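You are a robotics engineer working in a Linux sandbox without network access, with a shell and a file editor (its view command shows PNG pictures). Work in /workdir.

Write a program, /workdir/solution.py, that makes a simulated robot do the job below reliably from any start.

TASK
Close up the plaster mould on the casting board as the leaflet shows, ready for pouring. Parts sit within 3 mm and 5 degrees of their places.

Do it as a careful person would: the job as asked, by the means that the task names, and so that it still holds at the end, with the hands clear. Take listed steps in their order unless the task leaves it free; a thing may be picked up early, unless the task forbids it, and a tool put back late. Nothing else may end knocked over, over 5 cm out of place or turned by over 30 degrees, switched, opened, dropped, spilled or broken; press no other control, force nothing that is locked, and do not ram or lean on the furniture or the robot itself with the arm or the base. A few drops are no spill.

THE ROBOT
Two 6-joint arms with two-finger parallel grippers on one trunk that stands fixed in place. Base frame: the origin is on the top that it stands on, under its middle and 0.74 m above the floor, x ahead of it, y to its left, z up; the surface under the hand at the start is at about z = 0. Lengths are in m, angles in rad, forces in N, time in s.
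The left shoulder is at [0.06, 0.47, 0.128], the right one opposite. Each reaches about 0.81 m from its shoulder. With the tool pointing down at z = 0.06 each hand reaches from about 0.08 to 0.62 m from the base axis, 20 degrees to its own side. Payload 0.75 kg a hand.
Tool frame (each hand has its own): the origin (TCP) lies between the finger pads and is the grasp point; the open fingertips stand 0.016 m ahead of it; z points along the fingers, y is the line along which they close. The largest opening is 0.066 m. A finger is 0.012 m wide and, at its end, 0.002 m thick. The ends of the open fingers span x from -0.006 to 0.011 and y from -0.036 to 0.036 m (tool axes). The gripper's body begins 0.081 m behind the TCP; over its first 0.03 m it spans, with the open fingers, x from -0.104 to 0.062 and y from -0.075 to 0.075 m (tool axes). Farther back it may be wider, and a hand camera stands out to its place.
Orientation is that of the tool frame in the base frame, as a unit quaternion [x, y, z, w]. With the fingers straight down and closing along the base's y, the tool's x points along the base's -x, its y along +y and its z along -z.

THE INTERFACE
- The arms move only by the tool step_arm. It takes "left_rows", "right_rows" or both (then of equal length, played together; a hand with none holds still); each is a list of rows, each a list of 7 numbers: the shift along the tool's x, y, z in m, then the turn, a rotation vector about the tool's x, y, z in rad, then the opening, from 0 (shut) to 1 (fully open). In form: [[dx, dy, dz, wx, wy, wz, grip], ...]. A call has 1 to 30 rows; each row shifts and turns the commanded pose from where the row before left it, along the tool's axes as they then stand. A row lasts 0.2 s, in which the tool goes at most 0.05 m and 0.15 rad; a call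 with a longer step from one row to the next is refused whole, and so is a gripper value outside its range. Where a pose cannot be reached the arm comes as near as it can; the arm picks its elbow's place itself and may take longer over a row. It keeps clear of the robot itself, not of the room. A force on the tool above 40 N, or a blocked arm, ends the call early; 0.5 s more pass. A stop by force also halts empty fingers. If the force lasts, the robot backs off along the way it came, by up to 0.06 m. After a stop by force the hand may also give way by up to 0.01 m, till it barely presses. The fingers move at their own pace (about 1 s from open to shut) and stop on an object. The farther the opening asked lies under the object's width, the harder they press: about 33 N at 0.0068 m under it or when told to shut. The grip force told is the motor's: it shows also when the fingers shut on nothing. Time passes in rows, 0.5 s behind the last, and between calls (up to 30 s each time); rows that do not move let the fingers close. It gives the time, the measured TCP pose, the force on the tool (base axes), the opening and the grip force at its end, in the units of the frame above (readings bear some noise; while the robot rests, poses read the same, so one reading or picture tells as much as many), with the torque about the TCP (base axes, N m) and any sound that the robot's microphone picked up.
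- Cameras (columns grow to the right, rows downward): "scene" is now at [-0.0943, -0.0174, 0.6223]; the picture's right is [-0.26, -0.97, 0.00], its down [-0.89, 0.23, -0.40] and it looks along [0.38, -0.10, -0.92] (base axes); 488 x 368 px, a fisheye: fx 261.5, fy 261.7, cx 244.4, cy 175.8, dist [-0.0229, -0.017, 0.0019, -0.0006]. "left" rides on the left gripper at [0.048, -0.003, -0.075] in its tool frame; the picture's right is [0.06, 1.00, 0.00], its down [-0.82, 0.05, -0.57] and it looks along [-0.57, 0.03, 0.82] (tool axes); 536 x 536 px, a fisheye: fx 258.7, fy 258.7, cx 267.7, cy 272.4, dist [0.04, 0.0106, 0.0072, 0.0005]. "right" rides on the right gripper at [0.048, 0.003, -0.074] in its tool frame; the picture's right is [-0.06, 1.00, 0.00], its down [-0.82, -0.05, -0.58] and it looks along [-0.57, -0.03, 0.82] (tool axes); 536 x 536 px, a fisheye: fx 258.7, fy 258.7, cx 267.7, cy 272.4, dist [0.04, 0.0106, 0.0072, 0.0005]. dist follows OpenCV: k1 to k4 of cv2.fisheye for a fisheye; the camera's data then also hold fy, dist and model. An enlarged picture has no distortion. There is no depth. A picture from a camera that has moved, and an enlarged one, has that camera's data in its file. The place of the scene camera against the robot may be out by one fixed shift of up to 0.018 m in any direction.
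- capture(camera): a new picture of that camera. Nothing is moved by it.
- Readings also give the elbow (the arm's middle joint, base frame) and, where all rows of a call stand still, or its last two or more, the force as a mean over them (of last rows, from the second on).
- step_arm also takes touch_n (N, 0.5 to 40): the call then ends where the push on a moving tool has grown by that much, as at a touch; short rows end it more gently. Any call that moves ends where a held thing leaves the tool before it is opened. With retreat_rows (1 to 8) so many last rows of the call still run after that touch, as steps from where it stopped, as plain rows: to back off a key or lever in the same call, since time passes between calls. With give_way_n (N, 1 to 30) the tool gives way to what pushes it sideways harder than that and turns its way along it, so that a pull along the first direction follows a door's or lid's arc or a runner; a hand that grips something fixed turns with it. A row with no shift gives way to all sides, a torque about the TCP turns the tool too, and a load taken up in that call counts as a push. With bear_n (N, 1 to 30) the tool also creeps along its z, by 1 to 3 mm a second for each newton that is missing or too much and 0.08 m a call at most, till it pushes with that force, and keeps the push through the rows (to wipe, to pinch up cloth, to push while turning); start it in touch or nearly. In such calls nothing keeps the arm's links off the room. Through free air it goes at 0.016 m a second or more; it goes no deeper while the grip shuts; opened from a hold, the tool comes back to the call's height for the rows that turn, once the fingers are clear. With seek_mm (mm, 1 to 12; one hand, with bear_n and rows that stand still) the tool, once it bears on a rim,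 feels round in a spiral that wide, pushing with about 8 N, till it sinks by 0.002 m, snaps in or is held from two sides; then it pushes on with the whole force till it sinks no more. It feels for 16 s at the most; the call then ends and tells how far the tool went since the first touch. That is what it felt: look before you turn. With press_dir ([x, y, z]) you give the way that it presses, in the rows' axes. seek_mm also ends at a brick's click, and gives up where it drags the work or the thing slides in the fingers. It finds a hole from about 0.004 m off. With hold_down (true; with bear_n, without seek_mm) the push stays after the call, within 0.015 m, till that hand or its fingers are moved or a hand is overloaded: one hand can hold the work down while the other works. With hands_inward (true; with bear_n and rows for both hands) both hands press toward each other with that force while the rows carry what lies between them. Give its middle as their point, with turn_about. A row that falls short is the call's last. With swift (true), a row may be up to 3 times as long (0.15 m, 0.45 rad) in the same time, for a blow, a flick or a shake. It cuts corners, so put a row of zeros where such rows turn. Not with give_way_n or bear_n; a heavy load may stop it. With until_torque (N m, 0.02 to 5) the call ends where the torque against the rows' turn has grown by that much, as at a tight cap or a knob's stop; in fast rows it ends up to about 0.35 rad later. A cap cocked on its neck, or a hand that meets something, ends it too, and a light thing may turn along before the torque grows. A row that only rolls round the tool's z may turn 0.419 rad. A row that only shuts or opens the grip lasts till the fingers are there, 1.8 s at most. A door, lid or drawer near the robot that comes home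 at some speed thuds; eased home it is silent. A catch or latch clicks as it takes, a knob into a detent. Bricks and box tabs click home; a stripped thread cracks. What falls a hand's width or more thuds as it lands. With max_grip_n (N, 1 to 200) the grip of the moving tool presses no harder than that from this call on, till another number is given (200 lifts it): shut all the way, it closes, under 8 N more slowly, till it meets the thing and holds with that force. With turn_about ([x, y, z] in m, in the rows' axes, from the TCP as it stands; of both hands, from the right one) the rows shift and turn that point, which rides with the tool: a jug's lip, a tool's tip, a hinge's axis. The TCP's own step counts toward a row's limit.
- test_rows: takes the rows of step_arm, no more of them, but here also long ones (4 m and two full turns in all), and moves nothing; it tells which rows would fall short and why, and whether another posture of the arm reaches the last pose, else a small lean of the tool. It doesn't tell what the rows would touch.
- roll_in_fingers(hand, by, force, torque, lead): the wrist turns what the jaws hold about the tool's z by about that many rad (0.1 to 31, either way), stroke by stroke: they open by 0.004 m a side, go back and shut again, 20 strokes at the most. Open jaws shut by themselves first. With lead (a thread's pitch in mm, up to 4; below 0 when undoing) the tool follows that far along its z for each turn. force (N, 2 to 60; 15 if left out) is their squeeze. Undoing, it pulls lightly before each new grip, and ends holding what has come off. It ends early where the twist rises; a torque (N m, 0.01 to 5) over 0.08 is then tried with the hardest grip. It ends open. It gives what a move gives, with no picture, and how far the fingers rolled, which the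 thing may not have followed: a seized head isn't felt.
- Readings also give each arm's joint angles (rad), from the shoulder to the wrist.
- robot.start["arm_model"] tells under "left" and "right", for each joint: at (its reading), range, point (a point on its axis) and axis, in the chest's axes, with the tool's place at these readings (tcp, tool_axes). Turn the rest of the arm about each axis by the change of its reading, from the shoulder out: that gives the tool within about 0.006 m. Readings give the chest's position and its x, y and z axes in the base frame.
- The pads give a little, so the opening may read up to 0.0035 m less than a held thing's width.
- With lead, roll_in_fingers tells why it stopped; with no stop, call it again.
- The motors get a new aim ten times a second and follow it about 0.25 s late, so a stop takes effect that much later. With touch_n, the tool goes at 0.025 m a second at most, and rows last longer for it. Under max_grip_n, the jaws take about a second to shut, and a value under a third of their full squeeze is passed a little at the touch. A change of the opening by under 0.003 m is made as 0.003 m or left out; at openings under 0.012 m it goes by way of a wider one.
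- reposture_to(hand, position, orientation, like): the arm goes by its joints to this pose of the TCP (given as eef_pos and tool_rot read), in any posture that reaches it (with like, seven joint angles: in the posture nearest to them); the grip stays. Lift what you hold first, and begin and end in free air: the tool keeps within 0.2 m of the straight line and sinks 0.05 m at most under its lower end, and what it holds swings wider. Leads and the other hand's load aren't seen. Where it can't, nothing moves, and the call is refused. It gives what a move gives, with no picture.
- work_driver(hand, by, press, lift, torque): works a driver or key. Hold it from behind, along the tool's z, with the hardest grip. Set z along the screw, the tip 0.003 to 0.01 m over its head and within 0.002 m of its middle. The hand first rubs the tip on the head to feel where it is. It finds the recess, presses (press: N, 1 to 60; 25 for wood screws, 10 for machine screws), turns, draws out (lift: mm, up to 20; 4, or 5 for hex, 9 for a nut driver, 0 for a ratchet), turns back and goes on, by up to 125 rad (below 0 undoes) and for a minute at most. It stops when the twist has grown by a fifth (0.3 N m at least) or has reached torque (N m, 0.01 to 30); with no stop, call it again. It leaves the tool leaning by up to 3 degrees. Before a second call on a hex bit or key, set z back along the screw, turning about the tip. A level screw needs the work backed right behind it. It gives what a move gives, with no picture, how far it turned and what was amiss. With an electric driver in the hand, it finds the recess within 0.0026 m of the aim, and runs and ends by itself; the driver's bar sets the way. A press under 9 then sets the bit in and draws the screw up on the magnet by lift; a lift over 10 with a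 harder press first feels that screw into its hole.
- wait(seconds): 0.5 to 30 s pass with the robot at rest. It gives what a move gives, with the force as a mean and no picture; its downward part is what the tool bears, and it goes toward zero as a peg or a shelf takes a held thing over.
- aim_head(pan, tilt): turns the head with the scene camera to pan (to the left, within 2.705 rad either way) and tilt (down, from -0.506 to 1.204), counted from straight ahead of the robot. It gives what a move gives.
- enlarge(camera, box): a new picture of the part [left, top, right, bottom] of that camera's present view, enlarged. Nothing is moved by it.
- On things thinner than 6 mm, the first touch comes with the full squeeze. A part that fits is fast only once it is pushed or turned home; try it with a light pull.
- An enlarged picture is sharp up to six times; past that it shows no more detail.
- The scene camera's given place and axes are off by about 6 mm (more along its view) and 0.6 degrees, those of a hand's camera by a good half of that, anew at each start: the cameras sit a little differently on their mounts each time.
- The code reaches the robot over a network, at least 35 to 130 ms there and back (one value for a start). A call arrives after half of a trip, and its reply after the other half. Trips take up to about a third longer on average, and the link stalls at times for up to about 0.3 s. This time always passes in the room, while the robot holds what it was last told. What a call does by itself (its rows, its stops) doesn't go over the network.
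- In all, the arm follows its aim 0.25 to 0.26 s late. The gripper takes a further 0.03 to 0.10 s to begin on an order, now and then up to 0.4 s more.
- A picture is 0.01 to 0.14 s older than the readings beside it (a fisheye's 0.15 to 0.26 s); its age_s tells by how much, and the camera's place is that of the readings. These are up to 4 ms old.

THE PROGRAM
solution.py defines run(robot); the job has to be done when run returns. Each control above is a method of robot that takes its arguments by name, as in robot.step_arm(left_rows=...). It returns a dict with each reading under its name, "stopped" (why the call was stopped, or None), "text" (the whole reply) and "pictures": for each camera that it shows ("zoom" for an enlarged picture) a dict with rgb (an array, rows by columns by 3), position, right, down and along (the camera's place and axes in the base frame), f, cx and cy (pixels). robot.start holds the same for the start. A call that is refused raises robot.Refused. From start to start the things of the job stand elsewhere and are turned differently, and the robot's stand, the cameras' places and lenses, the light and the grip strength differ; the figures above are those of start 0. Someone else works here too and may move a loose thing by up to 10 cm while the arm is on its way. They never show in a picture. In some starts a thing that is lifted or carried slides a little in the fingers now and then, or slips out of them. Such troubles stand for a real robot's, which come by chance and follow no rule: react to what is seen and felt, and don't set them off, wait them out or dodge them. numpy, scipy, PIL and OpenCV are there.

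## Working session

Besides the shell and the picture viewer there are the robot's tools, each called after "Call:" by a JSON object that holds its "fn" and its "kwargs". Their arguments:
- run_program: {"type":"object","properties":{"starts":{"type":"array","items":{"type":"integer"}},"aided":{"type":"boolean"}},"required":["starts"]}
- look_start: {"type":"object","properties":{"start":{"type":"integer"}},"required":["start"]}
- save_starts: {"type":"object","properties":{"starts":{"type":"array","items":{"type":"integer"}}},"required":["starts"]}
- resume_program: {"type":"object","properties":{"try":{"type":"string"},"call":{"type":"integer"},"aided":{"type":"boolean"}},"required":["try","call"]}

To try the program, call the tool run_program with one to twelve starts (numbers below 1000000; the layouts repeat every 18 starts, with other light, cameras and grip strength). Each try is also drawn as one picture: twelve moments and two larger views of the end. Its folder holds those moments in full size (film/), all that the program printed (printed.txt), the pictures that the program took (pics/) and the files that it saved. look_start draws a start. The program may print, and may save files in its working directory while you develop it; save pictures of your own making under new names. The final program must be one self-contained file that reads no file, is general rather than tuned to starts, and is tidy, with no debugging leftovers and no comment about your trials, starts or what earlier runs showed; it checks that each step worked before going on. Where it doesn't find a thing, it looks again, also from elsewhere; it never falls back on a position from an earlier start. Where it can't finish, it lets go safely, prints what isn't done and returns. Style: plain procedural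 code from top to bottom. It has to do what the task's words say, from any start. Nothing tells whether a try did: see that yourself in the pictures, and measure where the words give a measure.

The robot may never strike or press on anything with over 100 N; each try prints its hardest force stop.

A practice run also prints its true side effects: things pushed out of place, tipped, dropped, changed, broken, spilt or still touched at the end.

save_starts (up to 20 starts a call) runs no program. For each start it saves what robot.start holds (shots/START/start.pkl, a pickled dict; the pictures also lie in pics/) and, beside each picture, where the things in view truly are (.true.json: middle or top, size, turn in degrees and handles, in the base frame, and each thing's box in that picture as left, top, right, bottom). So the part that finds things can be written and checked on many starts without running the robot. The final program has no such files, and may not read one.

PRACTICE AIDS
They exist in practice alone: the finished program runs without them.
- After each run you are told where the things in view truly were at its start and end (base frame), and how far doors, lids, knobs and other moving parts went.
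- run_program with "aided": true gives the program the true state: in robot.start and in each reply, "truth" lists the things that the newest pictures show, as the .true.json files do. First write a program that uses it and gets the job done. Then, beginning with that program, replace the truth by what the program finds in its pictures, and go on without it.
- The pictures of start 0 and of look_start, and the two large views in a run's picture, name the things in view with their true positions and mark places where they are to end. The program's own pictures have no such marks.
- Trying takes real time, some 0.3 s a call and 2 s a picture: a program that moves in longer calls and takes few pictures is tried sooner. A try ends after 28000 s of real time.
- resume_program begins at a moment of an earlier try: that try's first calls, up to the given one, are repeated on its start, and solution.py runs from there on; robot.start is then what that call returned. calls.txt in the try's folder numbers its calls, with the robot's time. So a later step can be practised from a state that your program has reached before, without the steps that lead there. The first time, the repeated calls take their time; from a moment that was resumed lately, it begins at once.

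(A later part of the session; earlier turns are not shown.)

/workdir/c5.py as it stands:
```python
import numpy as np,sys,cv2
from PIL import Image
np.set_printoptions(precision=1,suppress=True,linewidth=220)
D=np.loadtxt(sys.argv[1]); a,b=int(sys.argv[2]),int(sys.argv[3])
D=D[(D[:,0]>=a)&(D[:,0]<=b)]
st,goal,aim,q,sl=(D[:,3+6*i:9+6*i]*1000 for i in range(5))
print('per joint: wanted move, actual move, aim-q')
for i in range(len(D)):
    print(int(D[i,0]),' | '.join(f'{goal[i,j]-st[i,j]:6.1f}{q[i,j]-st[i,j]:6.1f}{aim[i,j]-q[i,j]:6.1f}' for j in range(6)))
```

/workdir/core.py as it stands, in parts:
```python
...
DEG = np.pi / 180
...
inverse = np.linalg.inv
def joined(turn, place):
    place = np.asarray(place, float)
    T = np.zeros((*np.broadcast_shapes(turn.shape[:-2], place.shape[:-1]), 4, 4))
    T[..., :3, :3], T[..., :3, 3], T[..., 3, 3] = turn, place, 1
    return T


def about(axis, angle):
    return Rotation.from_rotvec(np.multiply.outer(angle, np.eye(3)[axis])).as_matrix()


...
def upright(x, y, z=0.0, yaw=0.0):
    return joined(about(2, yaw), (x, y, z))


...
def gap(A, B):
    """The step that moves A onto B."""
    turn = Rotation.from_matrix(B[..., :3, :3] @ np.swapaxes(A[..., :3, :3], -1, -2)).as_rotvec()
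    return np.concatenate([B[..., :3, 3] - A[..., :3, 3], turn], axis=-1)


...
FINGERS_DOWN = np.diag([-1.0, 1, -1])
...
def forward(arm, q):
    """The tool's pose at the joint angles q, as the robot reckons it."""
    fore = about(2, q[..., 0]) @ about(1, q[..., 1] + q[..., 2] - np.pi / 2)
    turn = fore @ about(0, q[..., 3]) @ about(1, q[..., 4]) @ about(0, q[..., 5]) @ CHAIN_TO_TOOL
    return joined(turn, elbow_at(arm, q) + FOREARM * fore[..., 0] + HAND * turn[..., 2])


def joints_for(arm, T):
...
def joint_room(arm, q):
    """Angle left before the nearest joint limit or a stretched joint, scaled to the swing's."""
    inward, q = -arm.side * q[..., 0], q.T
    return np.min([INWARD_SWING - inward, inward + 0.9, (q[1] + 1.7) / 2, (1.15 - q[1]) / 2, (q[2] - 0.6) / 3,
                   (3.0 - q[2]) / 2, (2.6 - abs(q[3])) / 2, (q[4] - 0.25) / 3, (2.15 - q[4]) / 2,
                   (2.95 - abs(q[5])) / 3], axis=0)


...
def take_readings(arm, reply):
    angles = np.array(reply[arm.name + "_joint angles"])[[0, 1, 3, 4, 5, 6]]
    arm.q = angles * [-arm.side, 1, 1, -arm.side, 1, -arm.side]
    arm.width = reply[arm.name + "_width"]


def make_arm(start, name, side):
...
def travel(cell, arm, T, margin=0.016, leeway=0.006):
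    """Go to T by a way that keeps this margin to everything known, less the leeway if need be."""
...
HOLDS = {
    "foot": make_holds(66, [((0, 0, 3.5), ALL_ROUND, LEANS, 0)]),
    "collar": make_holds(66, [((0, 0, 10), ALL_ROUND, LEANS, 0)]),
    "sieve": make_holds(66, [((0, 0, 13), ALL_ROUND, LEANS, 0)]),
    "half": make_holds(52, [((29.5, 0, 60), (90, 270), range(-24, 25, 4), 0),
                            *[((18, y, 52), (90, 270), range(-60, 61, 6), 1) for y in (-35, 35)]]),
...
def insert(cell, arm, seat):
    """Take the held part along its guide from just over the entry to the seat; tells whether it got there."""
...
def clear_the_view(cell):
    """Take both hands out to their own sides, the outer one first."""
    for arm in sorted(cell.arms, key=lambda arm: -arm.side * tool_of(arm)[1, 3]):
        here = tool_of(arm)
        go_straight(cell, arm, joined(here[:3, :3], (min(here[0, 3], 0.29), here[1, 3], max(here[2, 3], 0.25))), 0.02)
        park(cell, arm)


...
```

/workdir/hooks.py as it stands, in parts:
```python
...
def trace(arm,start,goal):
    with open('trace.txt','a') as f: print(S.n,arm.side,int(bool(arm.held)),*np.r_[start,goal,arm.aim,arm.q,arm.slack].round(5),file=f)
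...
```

```bash
cd /workdir; python3 c5.py runs/019_start2/trace.txt 428 530
```

```text
per joint: wanted move, actual move, aim-q
428 -128.1-131.0  -0.2 |  -12.2  -6.0 -11.9 |   20.0   3.0   1.8 |  150.7 154.0   4.7 | -178.2-165.0   4.4 |  428.2 421.0  17.3
429  217.2 218.0  10.0 |  -66.6 -73.0  -5.4 |   85.8  94.0  -6.4 |   53.7  54.0  -3.6 | -381.0-387.0  10.4 |  698.5 693.0  22.9
430  228.2 237.0   1.2 |   -1.5  12.0   5.0 |    2.6  11.0 -20.8 | -320.5-337.0  12.9 | -289.9-290.0  10.4 |  957.8 980.0   0.7
433  -23.9 -26.0  -7.7 |  -44.9 -59.0  -4.9 |   61.4  52.0  -5.4 |  107.5 108.0  20.4 | -105.1-105.0  10.3 | -117.1-115.0 -13.4
434    2.1   0.0   5.3 |   18.0  24.0  13.2 |   14.1  18.0  -9.3 |    3.6   7.0  17.0 |   -8.5 -11.0  12.8 |   -7.0 -14.0  -6.4
435    2.0   0.0   7.4 |   -1.9  -1.0  -7.9 |    0.8   0.0  -6.0 |    0.8  13.0   7.0 |   -5.8   4.0   1.3 |    2.1 -14.0   5.1
436    2.0   2.0   7.3 |    3.2   7.0  12.9 |    5.4   5.0  -6.1 |   -7.8 -11.0  10.1 |  -18.2 -23.0  12.5 |   10.9  12.0   5.6
437   -0.1   2.0   5.3 |    0.4   5.0  10.8 |    5.0   2.0  -3.3 |    7.7   7.0  16.8 |   -3.5  -2.0   7.9 |   -6.3  -8.0  -4.0
438   -2.1  -2.0  -4.4 |   -2.8  -7.0  -6.0 |    4.9   7.0  -7.4 |    2.6   7.0  11.9 |   -5.0  -7.0  10.9 |   -0.6  -2.0  -3.7
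439   -0.1  -2.0  -2.5 |    8.0   9.0  14.3 |    1.9   5.0  -9.1 |   -0.2   7.0   7.6 |   -5.5  -8.0  12.1 |   -3.5  -5.0  -3.1
442    3.1   0.0  10.3 |   -4.5  -5.0  -8.6 |   -5.5   2.0 -20.6 |  -13.2  -9.0   0.1 |   11.3   5.0  16.7 |    9.1   2.0  15.0
443    3.0   4.0   9.4 |    4.9   9.0  11.0 |   -3.1  -2.0 -16.8 |    0.6   4.0  -0.6 |   -2.1  -5.0  15.6 |    1.6   3.0   9.0
444   -1.0   0.0   9.0 |    0.2   5.0   8.9 |    3.3   0.0  -6.8 |    1.5   0.0   3.1 |   -5.4  -2.0  10.3 |   -7.1 -12.0   2.8
445   -1.0   3.0   5.6 |   -3.0  -5.0 -10.0 |    5.0   2.0  -3.8 |    3.5  -2.0  15.6 |   -6.7  -3.0   8.8 |    2.6   7.0  -4.8
446   -4.1  -2.0  -4.8 |    6.5  12.0   7.1 |    7.3   0.0   1.5 |   10.6   9.0  13.6 |  -11.9 -10.0   9.3 |  -10.2  -9.0  -3.1
447    0.0   0.0   2.0 |    0.0   0.0  -1.2 |    0.0   0.0  -1.5 |    0.0   9.0  -0.4 |    0.0  -2.0  12.5 |    0.0 -10.0  13.7
448    0.3   0.0   2.3 |  -32.5 -37.0  -8.8 |  -34.6 -16.0 -23.1 |  -36.1 -34.0   2.5 |   63.7  57.0  17.3 |   41.9  45.0   6.5
449   -1.8  -1.0  -4.1 |   -3.2  -7.0  -7.9 |  -13.8  -5.0 -19.8 |  -10.8 -17.0  10.0 |   11.4  14.0  10.3 |    7.3  11.0   4.9
452    0.2  -2.0  -1.5 |    2.3   7.0   8.9 |   -5.6  -2.0 -17.7 |   10.9  16.0   8.9 |   -5.4  -1.0   7.5 |   -7.9 -14.0   1.4
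453    2.2   4.0   6.3 |   -0.7   2.0   9.2 |    1.1   0.0 -14.2 |   -1.0   0.0  11.2 |  -12.8  -6.0   3.6 |    1.2   0.0  -1.3
454   -1.9  -2.0  -3.4 |    1.3   2.0  10.4 |    5.8   4.0  -7.1 |    3.3   5.0  10.1 |  -15.2 -21.0  13.9 |   -3.8  -7.0   1.1
455    0.1   0.0  -3.4 |    3.5   5.0   9.2 |    6.4   5.0  -6.9 |    2.7   2.0  11.9 |   -2.5  -5.0  12.6 |   -2.0  -2.0  -1.0
456    0.0   0.0  -3.4 |    2.7   4.0   8.9 |    6.0   7.0  -8.8 |    5.2   5.0  11.7 |   -5.9 -10.0  15.1 |   -5.3  -2.0  -4.3
457    0.0   0.0  -3.5 |    1.2   0.0  11.0 |    1.7   2.0  -8.5 |    3.0   2.0  12.6 |   -0.8  -2.0  13.6 |   -6.5   0.0  -8.6
458   -0.0   0.0  -3.5 |    2.9   3.0  10.1 |    1.5   0.0  -6.8 |    2.9   1.0  13.8 |   -2.1   0.0  10.7 |   -8.7 -14.0  -3.3
461    2.2   5.0   4.7 |    0.8   0.0  11.0 |   -3.4   0.0 -17.1 |   -6.2 -12.0  10.4 |    4.2   2.0  14.2 |   14.4  18.0   1.6
462   -2.9  -5.0  -2.3 |    5.2   5.0  10.7 |    1.1   0.0 -16.0 |   10.5  23.0   2.1 |   -6.2  -7.0  13.6 |   -9.1 -27.0   9.9
463    2.1   7.0   2.4 |    4.6   4.0  11.1 |    5.5   4.0  -9.2 |   -7.6 -21.0  15.6 |   -7.5 -11.0  16.6 |   12.3  28.0  -5.4
464   -4.9  -4.0  -6.4 |    5.1   5.0  10.8 |    5.8   2.0  -6.4 |   18.4  10.0  23.3 |   -4.9  -5.0  14.4 |  -21.5 -15.0 -13.7
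465   -1.0   0.0  -6.7 |    1.9   4.0   8.6 |    5.5   3.0  -6.4 |   10.5   4.0  24.3 |   -3.2  -5.0  16.1 |   -8.8  -2.0 -16.3
466   -1.0  -7.0  -0.1 |   -0.3   1.0   8.7 |    4.2   0.0  -3.8 |    8.6  30.0  -1.3 |   -1.5   2.0  11.4 |   -9.2 -33.0  11.9
467    5.9   4.0   6.9 |    3.3   0.0  13.3 |    8.5   4.0  -3.5 |  -16.0  -6.0   2.1 |  -11.9 -16.0  19.1 |   17.6  14.0   3.7
468    1.9   0.0   6.8 |    7.9   2.0  15.9 |    8.6   1.0  -0.4 |   -4.4   7.0   0.7 |   -4.2  -7.0  17.8 |   -2.8 -13.0  10.3
469    0.0   0.0  -0.6 |    0.0   0.0  -2.0 |    0.0   0.0 -11.0 |    0.0  16.0   0.1 |    0.0   0.0  15.0 |    0.0 -12.0   6.1
470    0.3   0.0  -0.3 |  -32.8 -33.0 -13.8 |  -33.7 -31.0 -16.6 |  -40.8 -30.0   1.3 |   62.5  68.0   9.5 |   46.8  32.0  14.9
471    2.4   0.0   7.4 |   -6.9 -12.0  -8.8 |   -8.6   0.0 -23.5 |  -47.6 -42.0   2.7 |   23.3  19.0  17.3 |   48.4  45.0   8.7
474    1.2   7.0   1.6 |    6.5   7.0  11.4 |   -6.3  -5.0 -24.8 |   -1.0  -7.0  12.4 |   -2.7  -6.0  17.8 |    1.1   9.0  -1.4
475   -5.8  -7.0  -4.4 |    3.5  10.0   5.2 |    3.4   0.0 -14.5 |   10.1  12.0  14.6 |   -5.1   0.0  10.6 |  -12.7 -16.0  -5.0
476    1.1   0.0  -4.1 |   -2.4  -7.0 -10.0 |    8.1   0.0  -6.4 |    2.3   3.0  15.1 |  -13.4 -19.0  16.2 |   -1.7  -3.0  -5.8
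477    1.1  -4.0   0.3 |    8.7  11.0   8.8 |   12.7  10.0  -3.7 |    3.6  14.0   5.2 |   -2.8   0.0   9.8 |   -3.8 -14.0   3.6
478    5.1   7.0   6.1 |    1.9   5.0   7.2 |    7.3   7.0  -5.2 |   -5.9  -8.0   6.1 |  -11.1 -12.0  12.5 |    5.0   7.0   6.9
479   -1.9  -2.0  -3.6 |   -1.4   3.0   4.8 |    2.1   0.0  -3.2 |    4.0   5.0  11.7 |   -2.4  -2.0  11.5 |   -4.1  -6.0  -1.9
482  -10.0  -8.0  -5.7 |  -13.0 -19.0 -10.4 |   31.6  33.0  -4.7 |   66.7  67.0  12.1 |  -47.3 -51.0  15.5 |  -74.6 -76.0  -1.7
483   -2.1   0.0  -6.5 |   10.5  12.0   8.2 |    2.9   2.0  -2.8 |    6.2   7.0  11.5 |   -4.5  -3.0  11.6 |   -6.0  -2.0  -6.6
484   -2.1   0.0  -8.5 |    3.1   9.0   3.3 |    5.2   0.0   1.8 |    6.1   1.0  17.0 |   -9.7  -7.0   9.8 |  -11.6  -2.0 -13.6
485   -2.1  -7.0  -3.7 |   -3.9  -7.0 -13.8 |    7.1  12.0  -3.1 |    8.1  20.0   1.8 |   -6.2  -6.0  11.4 |  -13.0 -30.0   9.6
486    4.9   5.0   4.0 |    5.0   7.0   6.2 |   -3.2   0.0  -9.1 |   -9.1 -13.0   5.5 |   -3.5 -10.0  18.0 |   13.9  20.0   4.4
487   -0.2   0.0   3.9 |    2.6   4.0   6.1 |    0.8   0.0  -8.3 |   11.0   6.0  15.9 |   -1.5  -4.0  16.3 |  -14.1  -9.0  -8.7
488   -0.3   0.0   3.8 |    3.3   1.0   9.9 |    5.0   0.0   1.9 |   12.6  12.0  11.6 |   -5.6  -5.0  13.2 |  -13.6 -14.0  -3.1
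489   -0.4   0.0   3.8 |    7.2   2.0  12.7 |    9.1   2.0   3.9 |    8.6   9.0  10.5 |   -8.8  -5.0  10.0 |   -8.3 -11.0  -0.9
490    0.0   0.0  -1.4 |    0.0   0.0  -4.5 |    0.0   0.0  -6.1 |    0.0   0.0   6.9 |    0.0   2.0  11.8 |    0.0  -1.0   3.4
491    0.3   0.0  -1.0 |  -38.9 -47.0  -8.4 |  -37.9 -24.0 -23.1 |  -58.3 -53.0  -2.4 |   70.9  68.0  16.6 |   65.6  59.0  15.0
492    0.2   0.0  -1.1 |    4.3   5.0   9.6 |  -15.3  -7.0 -22.3 |  -17.6 -33.0  16.4 |   13.4  10.0  18.2 |   23.7  40.0  -5.6
495   -0.4   0.0  -1.6 |   -6.5 -13.0  -7.4 |   -1.4   0.0 -18.3 |    9.5  19.0   4.9 |   -2.1   4.0   9.8 |  -12.6 -24.0   4.4
496   -0.4   0.0  -1.8 |   10.7  14.0   9.1 |    3.2   0.0  -8.2 |   -3.8  -7.0   6.3 |  -14.4 -14.0  13.4 |    4.9   5.0   8.9
497   -0.5   0.0  -2.0 |    1.0   4.0   8.2 |    7.8   7.0  -7.3 |    9.0  12.0   9.3 |   -8.7 -11.0  16.0 |   -6.8 -11.0   1.1
498   -0.5   0.0  -2.2 |    1.3   0.0  11.5 |    5.4   5.0  -7.5 |    3.1   5.0   9.3 |   -5.9  -5.0  13.5 |   -2.7  -5.0   0.7
499   -0.5   0.0  -2.4 |    5.8   9.0   7.4 |    4.8   2.0  -4.9 |    4.4   7.0   8.0 |   -9.2 -10.0  15.0 |   -4.9 -10.0   4.3
500   -0.6   0.0  -2.6 |    0.1   3.0   6.6 |    6.1   3.0  -3.6 |    2.3   4.0   7.9 |   -5.3  -4.0  13.1 |   -0.4  -2.0   2.6
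503   -0.5   0.0  -2.7 |   -3.9 -10.0  -9.4 |    2.7   2.0  -4.9 |   -0.2   0.0   8.9 |    0.6   0.0  14.6 |    0.8   0.0   2.3
504   -0.5   0.0  -2.9 |   10.6  14.0   7.2 |    5.1   2.0  -2.3 |    6.6   0.0  15.6 |   -7.6  -5.0  11.5 |   -6.8   2.0  -7.0
505   -0.5   0.0  -3.1 |    1.2   3.0   7.7 |    7.4   5.0  -2.0 |   13.6  17.0  12.1 |  -10.9  -7.0   9.4 |  -16.7 -18.0   0.1
506   -0.6  -2.0  -1.3 |    1.8   2.0   8.6 |    5.6   2.0   0.1 |    2.0   5.0  11.4 |  -10.0  -2.0   3.9 |   -4.7  -2.0  -3.5
507    1.4   0.0   4.7 |    1.6   3.0   7.4 |    5.2   7.0  -4.0 |   -0.0   4.0   9.3 |  -11.3 -17.0  14.8 |   -6.0  -5.0  -2.7
508    1.4   0.0   6.1 |    1.7   2.0   8.0 |    1.0   3.0  -4.9 |    0.9  12.0   0.8 |    0.4   0.0  11.5 |   -6.5 -14.0   5.5
509    1.3   0.0   6.0 |    4.5   4.0   8.8 |    2.1   0.0  -0.8 |   -3.3   2.0  -1.4 |   -7.7  -7.0  10.4 |   -1.1 -12.0   8.8
510    1.3   0.0   6.0 |    5.4   8.0   5.7 |    6.2   4.0  -0.7 |    2.8   9.0  -2.3 |   -8.9  -7.0   9.2 |    1.9 -11.0  10.9
511    1.3   0.0   5.9 |    2.4   2.0   8.6 |    6.1   5.0  -1.7 |    2.2   5.0   1.1 |  -10.0  -6.0   7.1 |    3.7  -5.0   6.6
512    1.2   2.0   3.9 |    5.4   7.0   6.7 |    5.1   5.0  -2.8 |    6.0  14.0   3.9 |  -12.1 -15.0  14.0 |   -1.0 -12.0   8.9
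513   -0.8   0.0   3.9 |    3.6   5.0   6.8 |    3.9   6.0  -4.9 |    1.2  15.0  -1.9 |   -5.1 -11.0  17.0 |    1.0 -10.0   8.9
514   -0.8   0.0   3.8 |    3.8   5.0   7.0 |    1.7   5.0  -6.1 |   -4.2   6.0  -6.3 |   -2.2  -8.0  16.9 |    0.6 -14.0  12.5
515   -0.9   0.0   3.8 |    4.0   6.0   6.3 |    0.4   2.0  -4.4 |   -0.2   5.0  -1.3 |   -2.2  -6.0  14.9 |    3.8  -7.0   8.7
516   -0.9   0.0   3.8 |    3.4   7.0   4.6 |    2.1   0.0  -0.8 |    5.2   5.0  12.1 |   -4.1  -3.0  10.0 |   -0.5  -2.0  -0.6
517   -1.0   0.0   3.7 |    1.8   3.0   7.0 |    5.7   3.0  -0.2 |   11.1   9.0  14.0 |   -9.0  -7.0   9.1 |  -10.2  -7.0  -5.3
518   -1.0   0.0   3.7 |    4.3   7.0   5.5 |    6.2   4.0  -0.7 |   13.5  12.0  13.4 |   -9.9  -7.0   8.2 |  -15.5 -14.0  -3.5
519   -1.1   0.0   3.6 |    2.8   5.0   6.1 |    5.6   1.0   1.8 |   13.4   7.0  18.3 |  -10.7  -7.0   7.4 |  -14.2  -9.0  -7.3
520   -1.1   0.0   3.6 |    3.5   6.0   5.7 |    8.0   7.0  -1.9 |   18.9  33.0  -2.2 |  -11.5 -14.0  13.6 |  -18.5 -36.0  15.4
521   -1.1   0.0   3.5 |    3.2   3.0   8.4 |    4.3   4.0  -2.5 |   -1.1  14.0  -3.2 |   -5.2  -5.0  10.9 |    3.6 -11.0  12.5
522   -1.2   0.0   3.5 |    6.0  11.0   3.2 |    3.6   2.0  -1.3 |   -1.4  12.0  -1.5 |   -7.9 -11.0  14.2 |    0.1 -16.0  14.0
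523   -1.2  -3.0  -4.5 |    0.8   3.0   6.1 |    4.7   1.0   0.8 |    0.9  18.0  -5.2 |   -4.5  -2.0   8.6 |    1.0 -19.0  17.9
524    1.8   1.0   5.4 |    1.7   0.0   9.9 |    5.7   2.0   0.9 |   -7.4   3.0  -6.5 |   -7.4  -8.0  11.8 |    9.7   0.0  19.7
525    0.7   2.0   3.4 |    5.6   0.0  13.9 |    5.8   4.0  -1.1 |   -0.2   4.0  -0.3 |   -4.3  -7.0  13.8 |   -1.0  -3.0  11.9
526   -1.3  -3.0  -4.6 |    8.0   2.0  14.3 |    3.0   0.0   0.1 |    2.1  17.0 -11.0 |   -0.3   3.0   7.8 |   -4.7 -25.0  18.2
527    0.0  -4.0   3.2 |    0.0   0.0  -3.8 |    0.0   1.0  -6.9 |    0.0  21.0 -13.1 |    0.0   0.0  11.1 |    0.0 -26.0  29.9
530  -37.1 -40.0  -3.4 | -188.6-196.0  -8.4 |   40.9  42.0  -4.0 | -154.7-147.0  -3.8 |  141.2 132.0  20.4 |  142.6 136.0  16.5
```

```bash
cd /workdir; cat > c6.py <<'E'
import numpy as np,glob
np.set_printoptions(precision=1,suppress=True,linewidth=220)
R=[];W=[]
for f in glob.glob('runs/01[569]_*/trace.txt'):
    D=np.loadtxt(f)
    if D.ndim<2 or D.shape[1]!=33: continue
    st,goal,aim,q,sl=(D[:,3+6*i:9+6*i]*1000 for i in range(5))
    for i in range(1,len(D)):
        if D[i,1]==D[i-1,1] and D[i,0]-D[i-1,0]==1 and np.abs(q[i]-st[i]).max()<40:
            R.append(np.r_[q[i,4],aim[i]-aim[i-1],q[i]-q[i-1],aim[i]-q[i],aim[i-1]-q[i-1],q[i-1]-st[i-1]])
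        if D[i,1]==D[i-1,1] and D[i,0]-D[i-1,0]==3: W.append(np.r_[q[i-1,4],st[i]-q[i-1]])
R=np.array(R);W=np.array(W)
print('drift in look',len(W),W[:,1:].std(0),np.abs(W[:,1:]).max(0))
for lo,hi in((0,450),(450,600),(600,900),(900,1300),(1300,2200)):
    m=(R[:,0]>lo)&(R[:,0]<=hi); r=R[m]; out=[]
    for j in range(6):
        same=(r[:,7+j]*r[:,25+j]>0)&(r[:,1+j]*r[:,7+j]>0)
        d=(r[:,13+j]-r[:,19+j])[same]; out.append(d.std())
    print(lo,hi,m.sum(),np.array(out),np.corrcoef(r[:,16]-r[:,22],r[:,18]-r[:,24])[0,1].round(2))
for j in range(6):
    v,c=np.unique(np.abs(R[:,7+j]).round(),return_counts=True); print(j,dict(zip(v[:14].astype(int).tolist(),c.tolist())))
E
python3 c6.py
```

```text
drift in look 478 [1.  1.5 2.  1.5 2.  1.9] [ 5.  7.  9. 11. 10. 11.]
0 450 25 [0.  2.2 1.8 6.6 3.3 7.2] -0.88
450 600 108 [2.  2.  2.  4.7 3.4 6.3] -0.83
600 900 407 [2.7 2.3 2.3 4.4 3.4 5.1] -0.53
900 1300 795 [2.8 2.6 2.7 3.2 3.3 4.3] -0.42
1300 2200 385 [1.8 3.  3.9 2.7 3.5 2.6] -0.15
0 {0: 815, 1: 98, 2: 359, 3: 106, 4: 108, 5: 77, 6: 33, 7: 65, 8: 5, 9: 24, 10: 7, 11: 6, 12: 6, 13: 3}
1 {0: 295, 1: 66, 2: 160, 3: 97, 4: 92, 5: 166, 6: 64, 7: 209, 8: 44, 9: 123, 10: 75, 11: 63, 12: 82, 13: 30}
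2 {0: 367, 1: 57, 2: 218, 3: 107, 4: 93, 5: 133, 6: 38, 7: 159, 8: 43, 9: 99, 10: 70, 11: 50, 12: 75, 13: 26}
3 {0: 672, 1: 94, 2: 274, 3: 104, 4: 129, 5: 90, 6: 43, 7: 130, 8: 12, 9: 54, 10: 24, 11: 17, 12: 24, 13: 7}
4 {0: 116, 1: 47, 2: 157, 3: 73, 4: 84, 5: 130, 6: 40, 7: 126, 8: 36, 9: 88, 10: 66, 11: 61, 12: 69, 13: 19}
5 {0: 643, 1: 82, 2: 277, 3: 120, 4: 106, 5: 102, 6: 37, 7: 99, 8: 7, 9: 56, 10: 35, 11: 30, 12: 29, 13: 7}
```

```bash
cd /workdir; cat > exp_j.py <<'E'
import sys; sys.path.insert(0,'/workdir')
from hooks import *
def run(robot):
    cell = SimpleNamespace(robot=robot, things={"stand": np.eye(4)}, seated=[], head_error=np.eye(4),
                           arms=[make_arm(robot.start, "left", 1), make_arm(robot.start, "right", -1)])
    clear_the_view(cell)
    arm=cell.arms[1]
    T=upright(.14,0,.14,-np.pi/2)@joined(about(2,np.pi)@about(1,44*DEG)@FINGERS_DOWN,(0,0,0))
    best=None
    for hold in HOLDS['frame'].poses:
      for yaw in (1,-1):
        T=upright(.14,0,.13,yaw*np.pi/2)@hold; q=joints_for(arm,T)
        if joint_room(arm,q)>.05 and (best is None or abs(q[4]-.5)<best[0]): best=(abs(q[4]-.5),T,q)
    T=best[1]; print(best[2])
    travel(cell,arm,T)
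    def rep(tag,r):
        take_readings(arm,r); print(tag,((arm.aim-arm.q)*1000).round(1),((forward(arm,arm.q)[:3,3]-r['right_eef_pos'])*1000).round(1),(np.array(r['right_eef_pos'])*1000).round(1))
    def step(dq,n=1,zeros=0):
        new=arm.aim+np.array(dq)*1e-3; A=forward(arm,np.array([arm.aim,new])); arm.aim=new
        rows=[[*map(float,gap(np.eye(4),inverse(A[0])@A[1])),1.]]+[[0,0,0,0,0,0,1.]]*zeros
        rep(f'step {dq}',robot.step_arm(right_rows=rows))
    for k in range(3): rep('wait',robot.wait(seconds=.5))
    for k in range(4): step([0]*6)
    for j in (1,3,5,0,2,4):
        for d in [3]*7+[-3]*7:
            dq=[0]*6; dq[j]=d; step(dq)
            if j==1: rep('   wait',robot.wait(seconds=.5))
E
cp exp_j.py solution.py
```

```text
(no output)
```

Call:
{"fn": "run_program", "kwargs": {"starts": [1], "aided": true}}

```text
start 1: the program ran to its end; ended at 106 s after 110 calls; force stops 0; side effects: none; picture: runs/022_start1/film.png
truly, at the start (base frame, m): plaster foot piece middle [0.05, 0.153, 0.011], turned -12.0 degrees; mould half middle [0.231, -0.241, 0.039], turned 61.0 degrees; mould half middle [0.18, 0.331, 0.039], turned 32.0 degrees; red keeper frame middle [0.045, -0.306, 0.007], turned 170.0 degrees; pouring collar middle [0.055, 0.339, 0.013], turned -64.0 degrees; green cup sieve middle [0.162, 0.162, 0.017], turned 33.0 degrees; plaster mould leaflet middle [0.382, 0.079, 0.133], turned -89.0 degrees; slip-cast beaker middle [0.52, 0.49, 0.048], turned -90.0 degrees
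truly, at the end (base frame, m): plaster foot piece middle [0.05, 0.153, 0.011], turned -12.0 degrees; mould half middle [0.231, -0.241, 0.039], turned 61.0 degrees; mould half middle [0.18, 0.331, 0.039], turned 32.0 degrees; red keeper frame middle [0.045, -0.306, 0.007], turned 170.0 degrees; pouring collar middle [0.055, 0.339, 0.013], turned -64.0 degrees; green cup sieve middle [0.162, 0.162, 0.017], turned 33.0 degrees; plaster mould leaflet middle [0.382, 0.079, 0.133], turned -89.0 degrees; slip-cast beaker middle [0.52, 0.49, 0.048], turned -90.0 degrees
0.3  0.2  0.2] [136.  -65.9 133.5]
step [0, 0, 3, 0, 0, 0] [ -8.6 -14.4   3.3  36.7   5.7 -23.8] [-0.2  0.5  0.3] [135.9 -66.5 132.5]
step [0, 0, 3, 0, 0, 0] [ -8.6 -14.4   6.3  53.7   5.7 -41.8] [-0.1  0.5  0.5] [137.1 -67.2 131.8]
step [0, 0, 3, 0, 0, 0] [ -8.6 -14.4   0.3  48.7   5.7 -39.8] [-0.5  0.1 -0.1] [136.4 -69.2 129.1]
step [0, 0, 3, 0, 0, 0] [ -6.6 -14.4  -1.7  32.7   7.7 -20.8] [ 0.1 -0.2 -0.2] [135.1 -69.7 128. ]
step [0, 0, -3, 0, 0, 0] [ -4.6 -14.4  -4.7  30.7   3.7 -18.8] [0.1 0.1 0. ] [135.4 -70.6 127.4]
step [0, 0, -3, 0, 0, 0] [ -4.6 -14.4  -7.7  32.7  -1.3 -18.8] [ 0.   0.1 -0.2] [135.1 -71.3 127.1]
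step [0, 0, -3, 0, 0, 0] [ -4.6 -14.4  -8.7  39.7  -1.3 -25.8] [0.3 0.7 0.4] [135.5 -71.6 127. ]
step [0, 0, -3, 0, 0, 0] [ -4.6 -14.4  -8.7  34.7  -4.3 -21.8] [0.1 0.3 0.2] [135.3 -70.6 128.2]
step [0, 0, -3, 0, 0, 0] [ -4.6 -14.4 -11.7  39.7   0.7 -28.8] [-0.   0.3  0.2] [136.3 -70.1 128.6]
step [0, 0, -3, 0, 0, 0] [ -4.6 -14.4 -14.7  43.7   0.7 -30.8] [-0.1 -0.  -0.4] [136.7 -69.9 129. ]
step [0, 0, -3, 0, 0, 0] [ -4.6 -14.4 -15.7  29.7   0.7 -18.8] [-0.2  0.2 -0.3] [135.8 -69.  130.1]
step [0, 0, 0, 0, 3, 0] [ -4.6 -14.4 -13.7  29.7   3.7 -18.8] [-0.1  0.1 -0.3] [135.9 -68.3 130.9]
step [0, 0, 0, 0, 3, 0] [ -4.6 -14.4 -11.7  29.7   6.7 -18.8] [0.1 0.6 0.3] [135.9 -68.2 131. ]
step [0, 0, 0, 0, 3, 0] [ -4.6 -14.4 -11.7  41.7   2.7 -23.8] [-0.   0.5  0.2] [136.2 -69.6 130.1]
step [0, 0, 0, 0, 3, 0] [ -4.6 -13.4 -11.7  41.7   5.7 -23.8] [-0.1  0.4  0.4] [136.3 -69.5 130.3]
step [0, 0, 0, 0, 3, 0] [ -4.6 -13.4 -11.7  30.7   3.7 -20.8] [-0.   0.4  0.2] [134.8 -69.7 130.3]
step [0, 0, 0, 0, 3, 0] [ -4.6 -13.4 -10.7  30.7   6.7 -20.8] [0.1 0.5 0.4] [134.8 -69.5 130.5]
step [0, 0, 0, 0, 3, 0] [ -4.6 -13.4 -10.7  30.7   9.7 -20.8] [0.1 0.4 0.3] [134.8 -69.4 130.6]
step [0, 0, 0, 0, -3, 0] [ -4.6 -13.4 -10.7  25.7   6.7 -13.8] [-0.1  0.4  0.2] [134.6 -69.2 130.8]
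step [0, 0, 0, 0, -3, 0] [ -4.6 -13.4 -10.7  25.7   3.7 -13.8] [-0.1  0.3  0.1] [134.6 -69.1 130.9]
step [0, 0, 0, 0, -3, 0] [ -2.6 -13.4 -10.7  25.7  -1.3 -11.8] [ 0.1  0.  -0.4] [135.  -69.3 131.2]
step [0, 0, 0, 0, -3, 0] [ -2.6 -13.4 -10.7  36.7   7.7 -18.8] [ 0.2  0.3 -0.4] [137.  -68.3 132.1]
step [0, 0, 0, 0, -3, 0] [ -2.6 -13.4  -8.7  41.7   4.7 -25.8] [0.3 0.8 0.2] [137.4 -68.5 132.1]
step [0, 0, 0, 0, -3, 0] [ -2.6 -13.4  -8.7  41.7   1.7 -25.8] [0.3 0.7 0.1] [137.4 -68.4 132.2]
step [0, 0, 0, 0, -3, 0] [ -2.6 -13.4  -8.7  41.7  -4.3 -25.8] [ 0.3  0.6 -0.1] [137.1 -68.7 132.1]
```

```bash
cd /workdir; cat runs/022_start1/printed.txt | sed -E 's/ +/ /g'
```

```text
[ 1.2895 -0.1383 2.1591 0.4007 0.4751 -0.5781]
wait [ -4.6 -4.4 -13.7 44.7 2.7 -34.8] [-0. 0.3 -0.5] [137.2 -68.9 134.9]
wait [ -4.6 -4.4 -11.7 44.7 2.7 -34.8] [0.1 0.7 0.1] [137.2 -68.7 135.1]
wait [ -4.6 -4.4 -11.7 44.7 2.7 -34.8] [-0.1 0.4 -0. ] [137.4 -68.4 135.2]
step [0, 0, 0, 0, 0, 0] [ -4.6 -4.4 -11.7 44.7 2.7 -34.8] [-0.1 0.3 -0.1] [137.4 -68.3 135.3]
step [0, 0, 0, 0, 0, 0] [ -4.6 -4.4 -11.7 43.7 2.7 -34.8] [-0.1 0.2 -0.2] [137.4 -68.1 135.4]
step [0, 0, 0, 0, 0, 0] [ -4.6 -4.4 -10.7 43.7 2.7 -34.8] [-0.2 0.3 0.1] [137.5 -68. 135.5]
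step [0, 0, 0, 0, 0, 0] [ -4.6 -4.4 -10.7 43.7 2.7 -34.8] [-0.2 0.2 -0. ] [137.5 -67.9 135.6]
step [0, 3, 0, 0, 0, 0] [ -4.6 -3.4 -10.7 44.7 7.7 -34.8] [ 0. 0.3 -0.4] [137.9 -67.3 135.7]
 wait [ -4.6 -3.4 -10.7 44.7 7.7 -34.8] [ 0. 0.2 -0.5] [137.9 -67.2 135.8]
step [0, 3, 0, 0, 0, 0] [ -4.6 -3.4 -10.7 43.7 9.7 -32.8] [-0. 0. 0.1] [138.1 -66.7 134.2]
 wait [ -4.6 -5.4 -10.7 51.7 5.7 -37.8] [ 0.1 -0.1 -0.4] [138.2 -67.4 133.2]
step [0, 3, 0, 0, 0, 0] [ -4.6 -2.4 -8.7 51.7 5.7 -37.8] [0.2 0.3 0.3] [138.2 -67.2 133.3]
 wait [ -4.6 -2.4 -8.7 51.7 5.7 -37.8] [0.2 0.3 0.3] [138.2 -67.2 133.3]
step [0, 3, 0, 0, 0, 0] [ -4.6 -2.4 -8.7 34.7 2.7 -27.8] [0.1 0.4 0.4] [136.7 -67.1 132.1]
 wait [ -4.6 -2.4 -8.7 32.7 2.7 -27.8] [0. 0.4 0.5] [136.6 -67. 132.1]
step [0, 3, 0, 0, 0, 0] [ -4.6 -3.4 -8.7 29.7 2.7 -21.8] [ 0. 0.5 -0.3] [136.4 -67. 131.3]
 wait [ -4.6 -3.4 -8.7 29.7 2.7 -21.8] [-0.1 0.4 -0.4] [136.5 -66.9 131.4]
step [0, 3, 0, 0, 0, 0] [ -4.6 -5.4 -8.7 29.7 -1.3 -20.8] [0.1 0.2 0.1] [135.9 -67.2 128.5]
 wait [ -4.6 -7.4 -6.7 29.7 -1.3 -20.8] [0.2 0.6 0. ] [136. -67. 128.5]
step [0, 3, 0, 0, 0, 0] [ -4.6 -4.4 -6.7 29.7 -1.3 -20.8] [ 0.1 0.5 -0.1] [136.1 -66.9 128.6]
 wait [ -4.6 -4.4 -6.7 29.7 -1.3 -20.8] [-0. 0.4 -0.1] [136.2 -66.8 128.6]
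step [0, -3, 0, 0, 0, 0] [ -2.6 -7.4 -6.7 29.7 -3.3 -20.8] [ 0.6 -0.1 -0.3] [136.2 -66.8 128.6]
 wait [ -2.6 -7.4 -6.7 29.7 -3.3 -20.8] [ 0.6 -0.2 -0.4] [136.2 -66.7 128.7]
step [0, -3, 0, 0, 0, 0] [ -2.6 -10.4 -4.7 30.7 -3.3 -20.8] [0.6 0.4 0.2] [136.4 -66.7 128.8]
 wait [ -2.6 -10.4 -4.7 30.7 -3.3 -20.8] [ 0.5 0.1 -0.1] [136.5 -66.4 129.1]
step [0, -3, 0, 0, 0, 0] [ -2.6 -13.4 -4.7 36.7 -4.3 -21.8] [ 0.6 0.1 -0.1] [136.8 -66.8 128.9]
 wait [ -2.6 -13.4 -4.7 41.7 0.7 -28.8] [0.6 0.2 0. ] [137.7 -66.4 129.1]
step [0, -3, 0, 0, 0, 0] [ -2.6 -16.4 -4.7 41.7 0.7 -28.8] [ 0.5 0. -0.2] [137.8 -66.2 129.3]
 wait [ -2.6 -16.4 -4.7 41.7 0.7 -28.8] [ 0.5 0. -0.3] [137.8 -66.2 129.4]
step [0, -3, 0, 0, 0, 0] [ -2.6 -19.4 -4.7 39.7 0.7 -28.8] [ 0.4 -0. -0.4] [137.7 -66.1 129.6]
 wait [ -2.6 -19.4 -4.7 39.7 0.7 -28.8] [ 0.4 -0.1 -0.6] [137.7 -66. 129.8]
step [0, -3, 0, 0, 0, 0] [ -2.6 -20.4 -3.7 43.7 -3.3 -28.8] [ 0.5 -0. 0.4] [137.6 -66.5 129.5]
 wait [ -2.6 -20.4 -3.7 44.7 -3.3 -30.8] [0.5 0.3 0.2] [137.7 -66.9 129.6]
step [0, -3, 0, 0, 0, 0] [ -2.6 -23.4 -3.7 34.7 -3.3 -25.8] [ 0.5 0.1 -0.5] [136.9 -66.3 130.6]
 wait [ -2.6 -21.4 -3.7 34.7 -3.3 -25.8] [0.6 0. 0. ] [136.8 -66.2 130.9]
step [0, 0, 0, 3, 0, 0] [ -2.6 -21.4 -3.7 37.7 -3.3 -25.8] [ 0.5 0. -0.1] [136.9 -66.2 131. ]
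step [0, 0, 0, 3, 0, 0] [ -2.6 -21.4 -3.7 40.7 -4.3 -25.8] [ 0.5 -0.1 -0.4] [136.8 -66.2 131.2]
step [0, 0, 0, 3, 0, 0] [ -2.6 -21.4 -3.7 34.7 2.7 -25.8] [ 0.4 -0. -0.2] [136.9 -65. 132. ]
step [0, 0, 0, 3, 0, 0] [ -2.6 -21.4 -1.7 37.7 -1.3 -25.8] [0.5 0.3 0.3] [136.6 -65.3 131.9]
step [0, 0, 0, 3, 0, 0] [ -2.6 -21.4 -1.7 40.7 -1.3 -25.8] [0.5 0.3 0.2] [136.6 -65.3 132. ]
step [0, 0, 0, 3, 0, 0] [ -2.6 -21.4 -1.7 43.7 -1.3 -25.8] [0.5 0.2 0.1] [136.6 -65.2 132.1]
step [0, 0, 0, 3, 0, 0] [ -2.6 -20.4 -1.7 32.7 3.7 -20.8] [0.2 0.5 0.5] [136.3 -64.3 133. ]
step [0, 0, 0, -3, 0, 0] [ -2.6 -20.4 -1.7 24.7 -1.3 -15.8] [0.4 0.2 0.1] [135.2 -64.5 133.1]
step [0, 0, 0, -3, 0, 0] [ -2.6 -20.4 -1.7 39.7 -1.3 -20.8] [0.3 0.3 0. ] [136.7 -65.3 132.6]
step [0, 0, 0, -3, 0, 0] [ -2.6 -20.4 -1.7 37.7 -1.3 -21.8] [ 0.3 0.3 -0.1] [136.8 -65.3 132.7]
step [0, 0, 0, -3, 0, 0] [ -2.6 -20.4 -1.7 33.7 0.7 -21.8] [ 0.5 0.5 -0.1] [136.7 -65.2 132.9]
step [0, 0, 0, -3, 0, 0] [ -2.6 -20.4 -1.7 28.7 0.7 -20.8] [ 0.4 0.5 -0.1] [136.6 -65.1 133. ]
step [0, 0, 0, -3, 0, 0] [ -2.6 -20.4 -1.7 42.7 0.7 -25.8] [ 0.5 0.6 -0. ] [137.9 -65.9 132.4]
step [0, 0, 0, -3, 0, 0] [ -2.6 -20.4 -1.7 39.7 0.7 -27.8] [ 0.5 0.6 -0.1] [137.9 -65.9 132.5]
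step [0, 0, 0, 0, 0, 3] [ -2.6 -20.4 -1.7 39.7 0.7 -24.8] [ 0.5 0.6 -0.1] [137.9 -65.9 132.5]
step [0, 0, 0, 0, 0, 3] [ -2.6 -18.4 -1.7 39.7 0.7 -21.8] [0.4 0.6 0.5] [138. -65.9 132.7]
step [0, 0, 0, 0, 0, 3] [ -2.6 -18.4 -1.7 39.7 0.7 -25.8] [0.5 0.5 0.5] [137.9 -65.8 132.7]
step [0, 0, 0, 0, 0, 3] [ -2.6 -18.4 -1.7 39.7 0.7 -22.8] [0.6 0.5 0.4] [137.8 -65.8 132.8]
step [0, 0, 0, 0, 0, 3] [ -2.6 -18.4 -1.7 39.7 0.7 -19.8] [0.6 0.5 0.3] [137.8 -65.8 132.9]
step [0, 0, 0, 0, 0, 3] [ -2.6 -18.4 -1.7 36.7 0.7 -17.8] [0.6 0.3 0.1] [137.5 -65.4 133.2]
step [0, 0, 0, 0, 0, 3] [ -2.6 -18.4 -1.7 34.7 0.7 -14.8] [0.5 0.3 0. ] [137.5 -65.4 133.3]
step [0, 0, 0, 0, 0, -3] [ -2.6 -18.4 -1.7 34.7 0.7 -17.8] [0.5 0.4 0. ] [137.5 -65.5 133.3]
step [0, 0, 0, 0, 0, -3] [ -2.6 -18.4 -1.7 34.7 0.7 -20.8] [ 0.5 0.4 -0.1] [137.5 -65.5 133.4]
step [0, 0, 0, 0, 0, -3] [ -2.6 -18.4 -1.7 29.7 0.7 -18.8] [ 0.5 0.3 -0.2] [137.1 -65.2 133.7]
step [0, 0, 0, 0, 0, -3] [ -2.6 -18.4 -1.7 29.7 0.7 -19.8] [ 0.5 0.4 -0.2] [137.1 -65.3 133.7]
step [0, 0, 0, 0, 0, -3] [ -2.6 -16.4 -3.7 30.7 3.7 -22.8] [ 0.1 -0.1 -0.1] [137.7 -65. 133.9]
step [0, 0, 0, 0, 0, -3] [ -2.6 -16.4 -3.7 43.7 2.7 -27.8] [ 0.3 -0.1 -0.2] [138.4 -65.6 133.5]
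step [0, 0, 0, 0, 0, -3] [ -2.6 -16.4 -3.7 44.7 2.7 -35.8] [ 0.2 -0.1 -0.2] [138.6 -65.7 133.5]
step [3, 0, 0, 0, 0, 0] [ -1.6 -16.4 -3.7 44.7 7.7 -35.8] [0.1 0.1 0. ] [138.4 -65. 133.8]
step [3, 0, 0, 0, 0, 0] [ 1.4 -16.4 -3.7 32.7 0.7 -20.8] [ 0.2 -0.1 -0.2] [136.6 -65.3 133.7]
step [3, 0, 0, 0, 0, 0] [ 2.4 -16.4 -3.7 29.7 5.7 -18.8] [ 0.2 -0.1 -0.3] [136.1 -64.4 134.4]
step [3, 0, 0, 0, 0, 0] [ 2.4 -16.4 -3.7 32.7 5.7 -21.8] [ 0.1 -0.1 -0.2] [135.2 -64.3 134.2]
step [3, 0, 0, 0, 0, 0] [ 1.4 -16.4 -3.7 30.7 0.7 -20.8] [-0.4 0.2 -0.2] [133.4 -64.9 133.7]
step [3, 0, 0, 0, 0, 0] [ 4.4 -16.4 -3.7 30.7 -1.3 -20.8] [-0.1 -0.1 -0.4] [132.9 -64.9 133.7]
step [3, 0, 0, 0, 0, 0] [ -0.6 -16.4 -3.7 37.7 -1.3 -28.8] [ 0. -0.1 -0.5] [130.1 -64.5 133.6]
step [-3, 0, 0, 0, 0, 0] [ -3.6 -16.4 -3.7 36.7 -1.3 -28.8] [ 0.2 -0.2 -0.7] [129.9 -64.4 133.8]
step [-3, 0, 0, 0, 0, 0] [ -6.6 -16.4 -3.7 32.7 -1.3 -23.8] [ 0. -0.2 -0.6] [129.7 -64.3 133.9]
step [-3, 0, 0, 0, 0, 0] [ -4.6 -16.4 -3.7 27.7 -3.3 -16.8] [ 0.4 -0.1 -0.6] [130.8 -64.8 133.8]
step [-3, 0, 0, 0, 0, 0] [ -5.6 -16.4 -3.7 25.7 -1.3 -15.8] [ 0.2 0.3 -0.6] [131.8 -65. 134.1]
step [-3, 0, 0, 0, 0, 0] [ -8.6 -16.4 -3.7 36.7 -1.3 -20.8] [-0. -0. -0.7] [132.9 -65.1 133.8]
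step [-3, 0, 0, 0, 0, 0] [ -8.6 -16.4 -3.7 36.7 -4.3 -20.8] [ 0.3 -0.1 -0.9] [133.5 -65.6 133.7]
step [-3, 0, 0, 0, 0, 0] [ -8.6 -14.4 -3.7 30.7 0.7 -18.8] [0.2 0.1 0.1] [134.9 -65.2 134.2]
step [0, 0, 3, 0, 0, 0] [ -8.6 -14.4 -0.7 39.7 0.7 -20.8] [-0.2 0. 0.1] [136. -65.4 134. ]
step [0, 0, 3, 0, 0, 0] [ -8.6 -14.4 2.3 43.7 0.7 -25.8] [-0.2 0.1 0.1] [136.3 -65.6 133.9]
step [0, 0, 3, 0, 0, 0] [ -8.6 -14.4 4.3 39.7 0.7 -25.8] [-0.3 0.2 0.2] [136. -65.9 133.5]
step [0, 0, 3, 0, 0, 0] [ -8.6 -14.4 3.3 36.7 5.7 -23.8] [-0.2 0.5 0.3] [135.9 -66.5 132.5]
step [0, 0, 3, 0, 0, 0] [ -8.6 -14.4 6.3 53.7 5.7 -41.8] [-0.1 0.5 0.5] [137.1 -67.2 131.8]
step [0, 0, 3, 0, 0, 0] [ -8.6 -14.4 0.3 48.7 5.7 -39.8] [-0.5 0.1 -0.1] [136.4 -69.2 129.1]
step [0, 0, 3, 0, 0, 0] [ -6.6 -14.4 -1.7 32.7 7.7 -20.8] [ 0.1 -0.2 -0.2] [135.1 -69.7 128. ]
step [0, 0, -3, 0, 0, 0] [ -4.6 -14.4 -4.7 30.7 3.7 -18.8] [0.1 0.1 0. ] [135.4 -70.6 127.4]
step [0, 0, -3, 0, 0, 0] [ -4.6 -14.4 -7.7 32.7 -1.3 -18.8] [ 0. 0.1 -0.2] [135.1 -71.3 127.1]
step [0, 0, -3, 0, 0, 0] [ -4.6 -14.4 -8.7 39.7 -1.3 -25.8] [0.3 0.7 0.4] [135.5 -71.6 127. ]
step [0, 0, -3, 0, 0, 0] [ -4.6 -14.4 -8.7 34.7 -4.3 -21.8] [0.1 0.3 0.2] [135.3 -70.6 128.2]
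step [0, 0, -3, 0, 0, 0] [ -4.6 -14.4 -11.7 39.7 0.7 -28.8] [-0. 0.3 0.2] [136.3 -70.1 128.6]
step [0, 0, -3, 0, 0, 0] [ -4.6 -14.4 -14.7 43.7 0.7 -30.8] [-0.1 -0. -0.4] [136.7 -69.9 129. ]
step [0, 0, -3, 0, 0, 0] [ -4.6 -14.4 -15.7 29.7 0.7 -18.8] [-0.2 0.2 -0.3] [135.8 -69. 130.1]
step [0, 0, 0, 0, 3, 0] [ -4.6 -14.4 -13.7 29.7 3.7 -18.8] [-0.1 0.1 -0.3] [135.9 -68.3 130.9]
step [0, 0, 0, 0, 3, 0] [ -4.6 -14.4 -11.7 29.7 6.7 -18.8] [0.1 0.6 0.3] [135.9 -68.2 131. ]
step [0, 0, 0, 0, 3, 0] [ -4.6 -14.4 -11.7 41.7 2.7 -23.8] [-0. 0.5 0.2] [136.2 -69.6 130.1]
step [0, 0, 0, 0, 3, 0] [ -4.6 -13.4 -11.7 41.7 5.7 -23.8] [-0.1 0.4 0.4] [136.3 -69.5 130.3]
step [0, 0, 0, 0, 3, 0] [ -4.6 -13.4 -11.7 30.7 3.7 -20.8] [-0. 0.4 0.2] [134.8 -69.7 130.3]
step [0, 0, 0, 0, 3, 0] [ -4.6 -13.4 -10.7 30.7 6.7 -20.8] [0.1 0.5 0.4] [134.8 -69.5 130.5]
step [0, 0, 0, 0, 3, 0] [ -4.6 -13.4 -10.7 30.7 9.7 -20.8] [0.1 0.4 0.3] [134.8 -69.4 130.6]
step [0, 0, 0, 0, -3, 0] [ -4.6 -13.4 -10.7 25.7 6.7 -13.8] [-0.1 0.4 0.2] [134.6 -69.2 130.8]
step [0, 0, 0, 0, -3, 0] [ -4.6 -13.4 -10.7 25.7 3.7 -13.8] [-0.1 0.3 0.1] [134.6 -69.1 130.9]
step [0, 0, 0, 0, -3, 0] [ -2.6 -13.4 -10.7 25.7 -1.3 -11.8] [ 0.1 0. -0.4] [135. -69.3 131.2]
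step [0, 0, 0, 0, -3, 0] [ -2.6 -13.4 -10.7 36.7 7.7 -18.8] [ 0.2 0.3 -0.4] [137. -68.3 132.1]
step [0, 0, 0, 0, -3, 0] [ -2.6 -13.4 -8.7 41.7 4.7 -25.8] [0.3 0.8 0.2] [137.4 -68.5 132.1]
step [0, 0, 0, 0, -3, 0] [ -2.6 -13.4 -8.7 41.7 1.7 -25.8] [0.3 0.7 0.1] [137.4 -68.4 132.2]
step [0, 0, 0, 0, -3, 0] [ -2.6 -13.4 -8.7 41.7 -4.3 -25.8] [ 0.3 0.6 -0.1] [137.1 -68.7 132.1]
```

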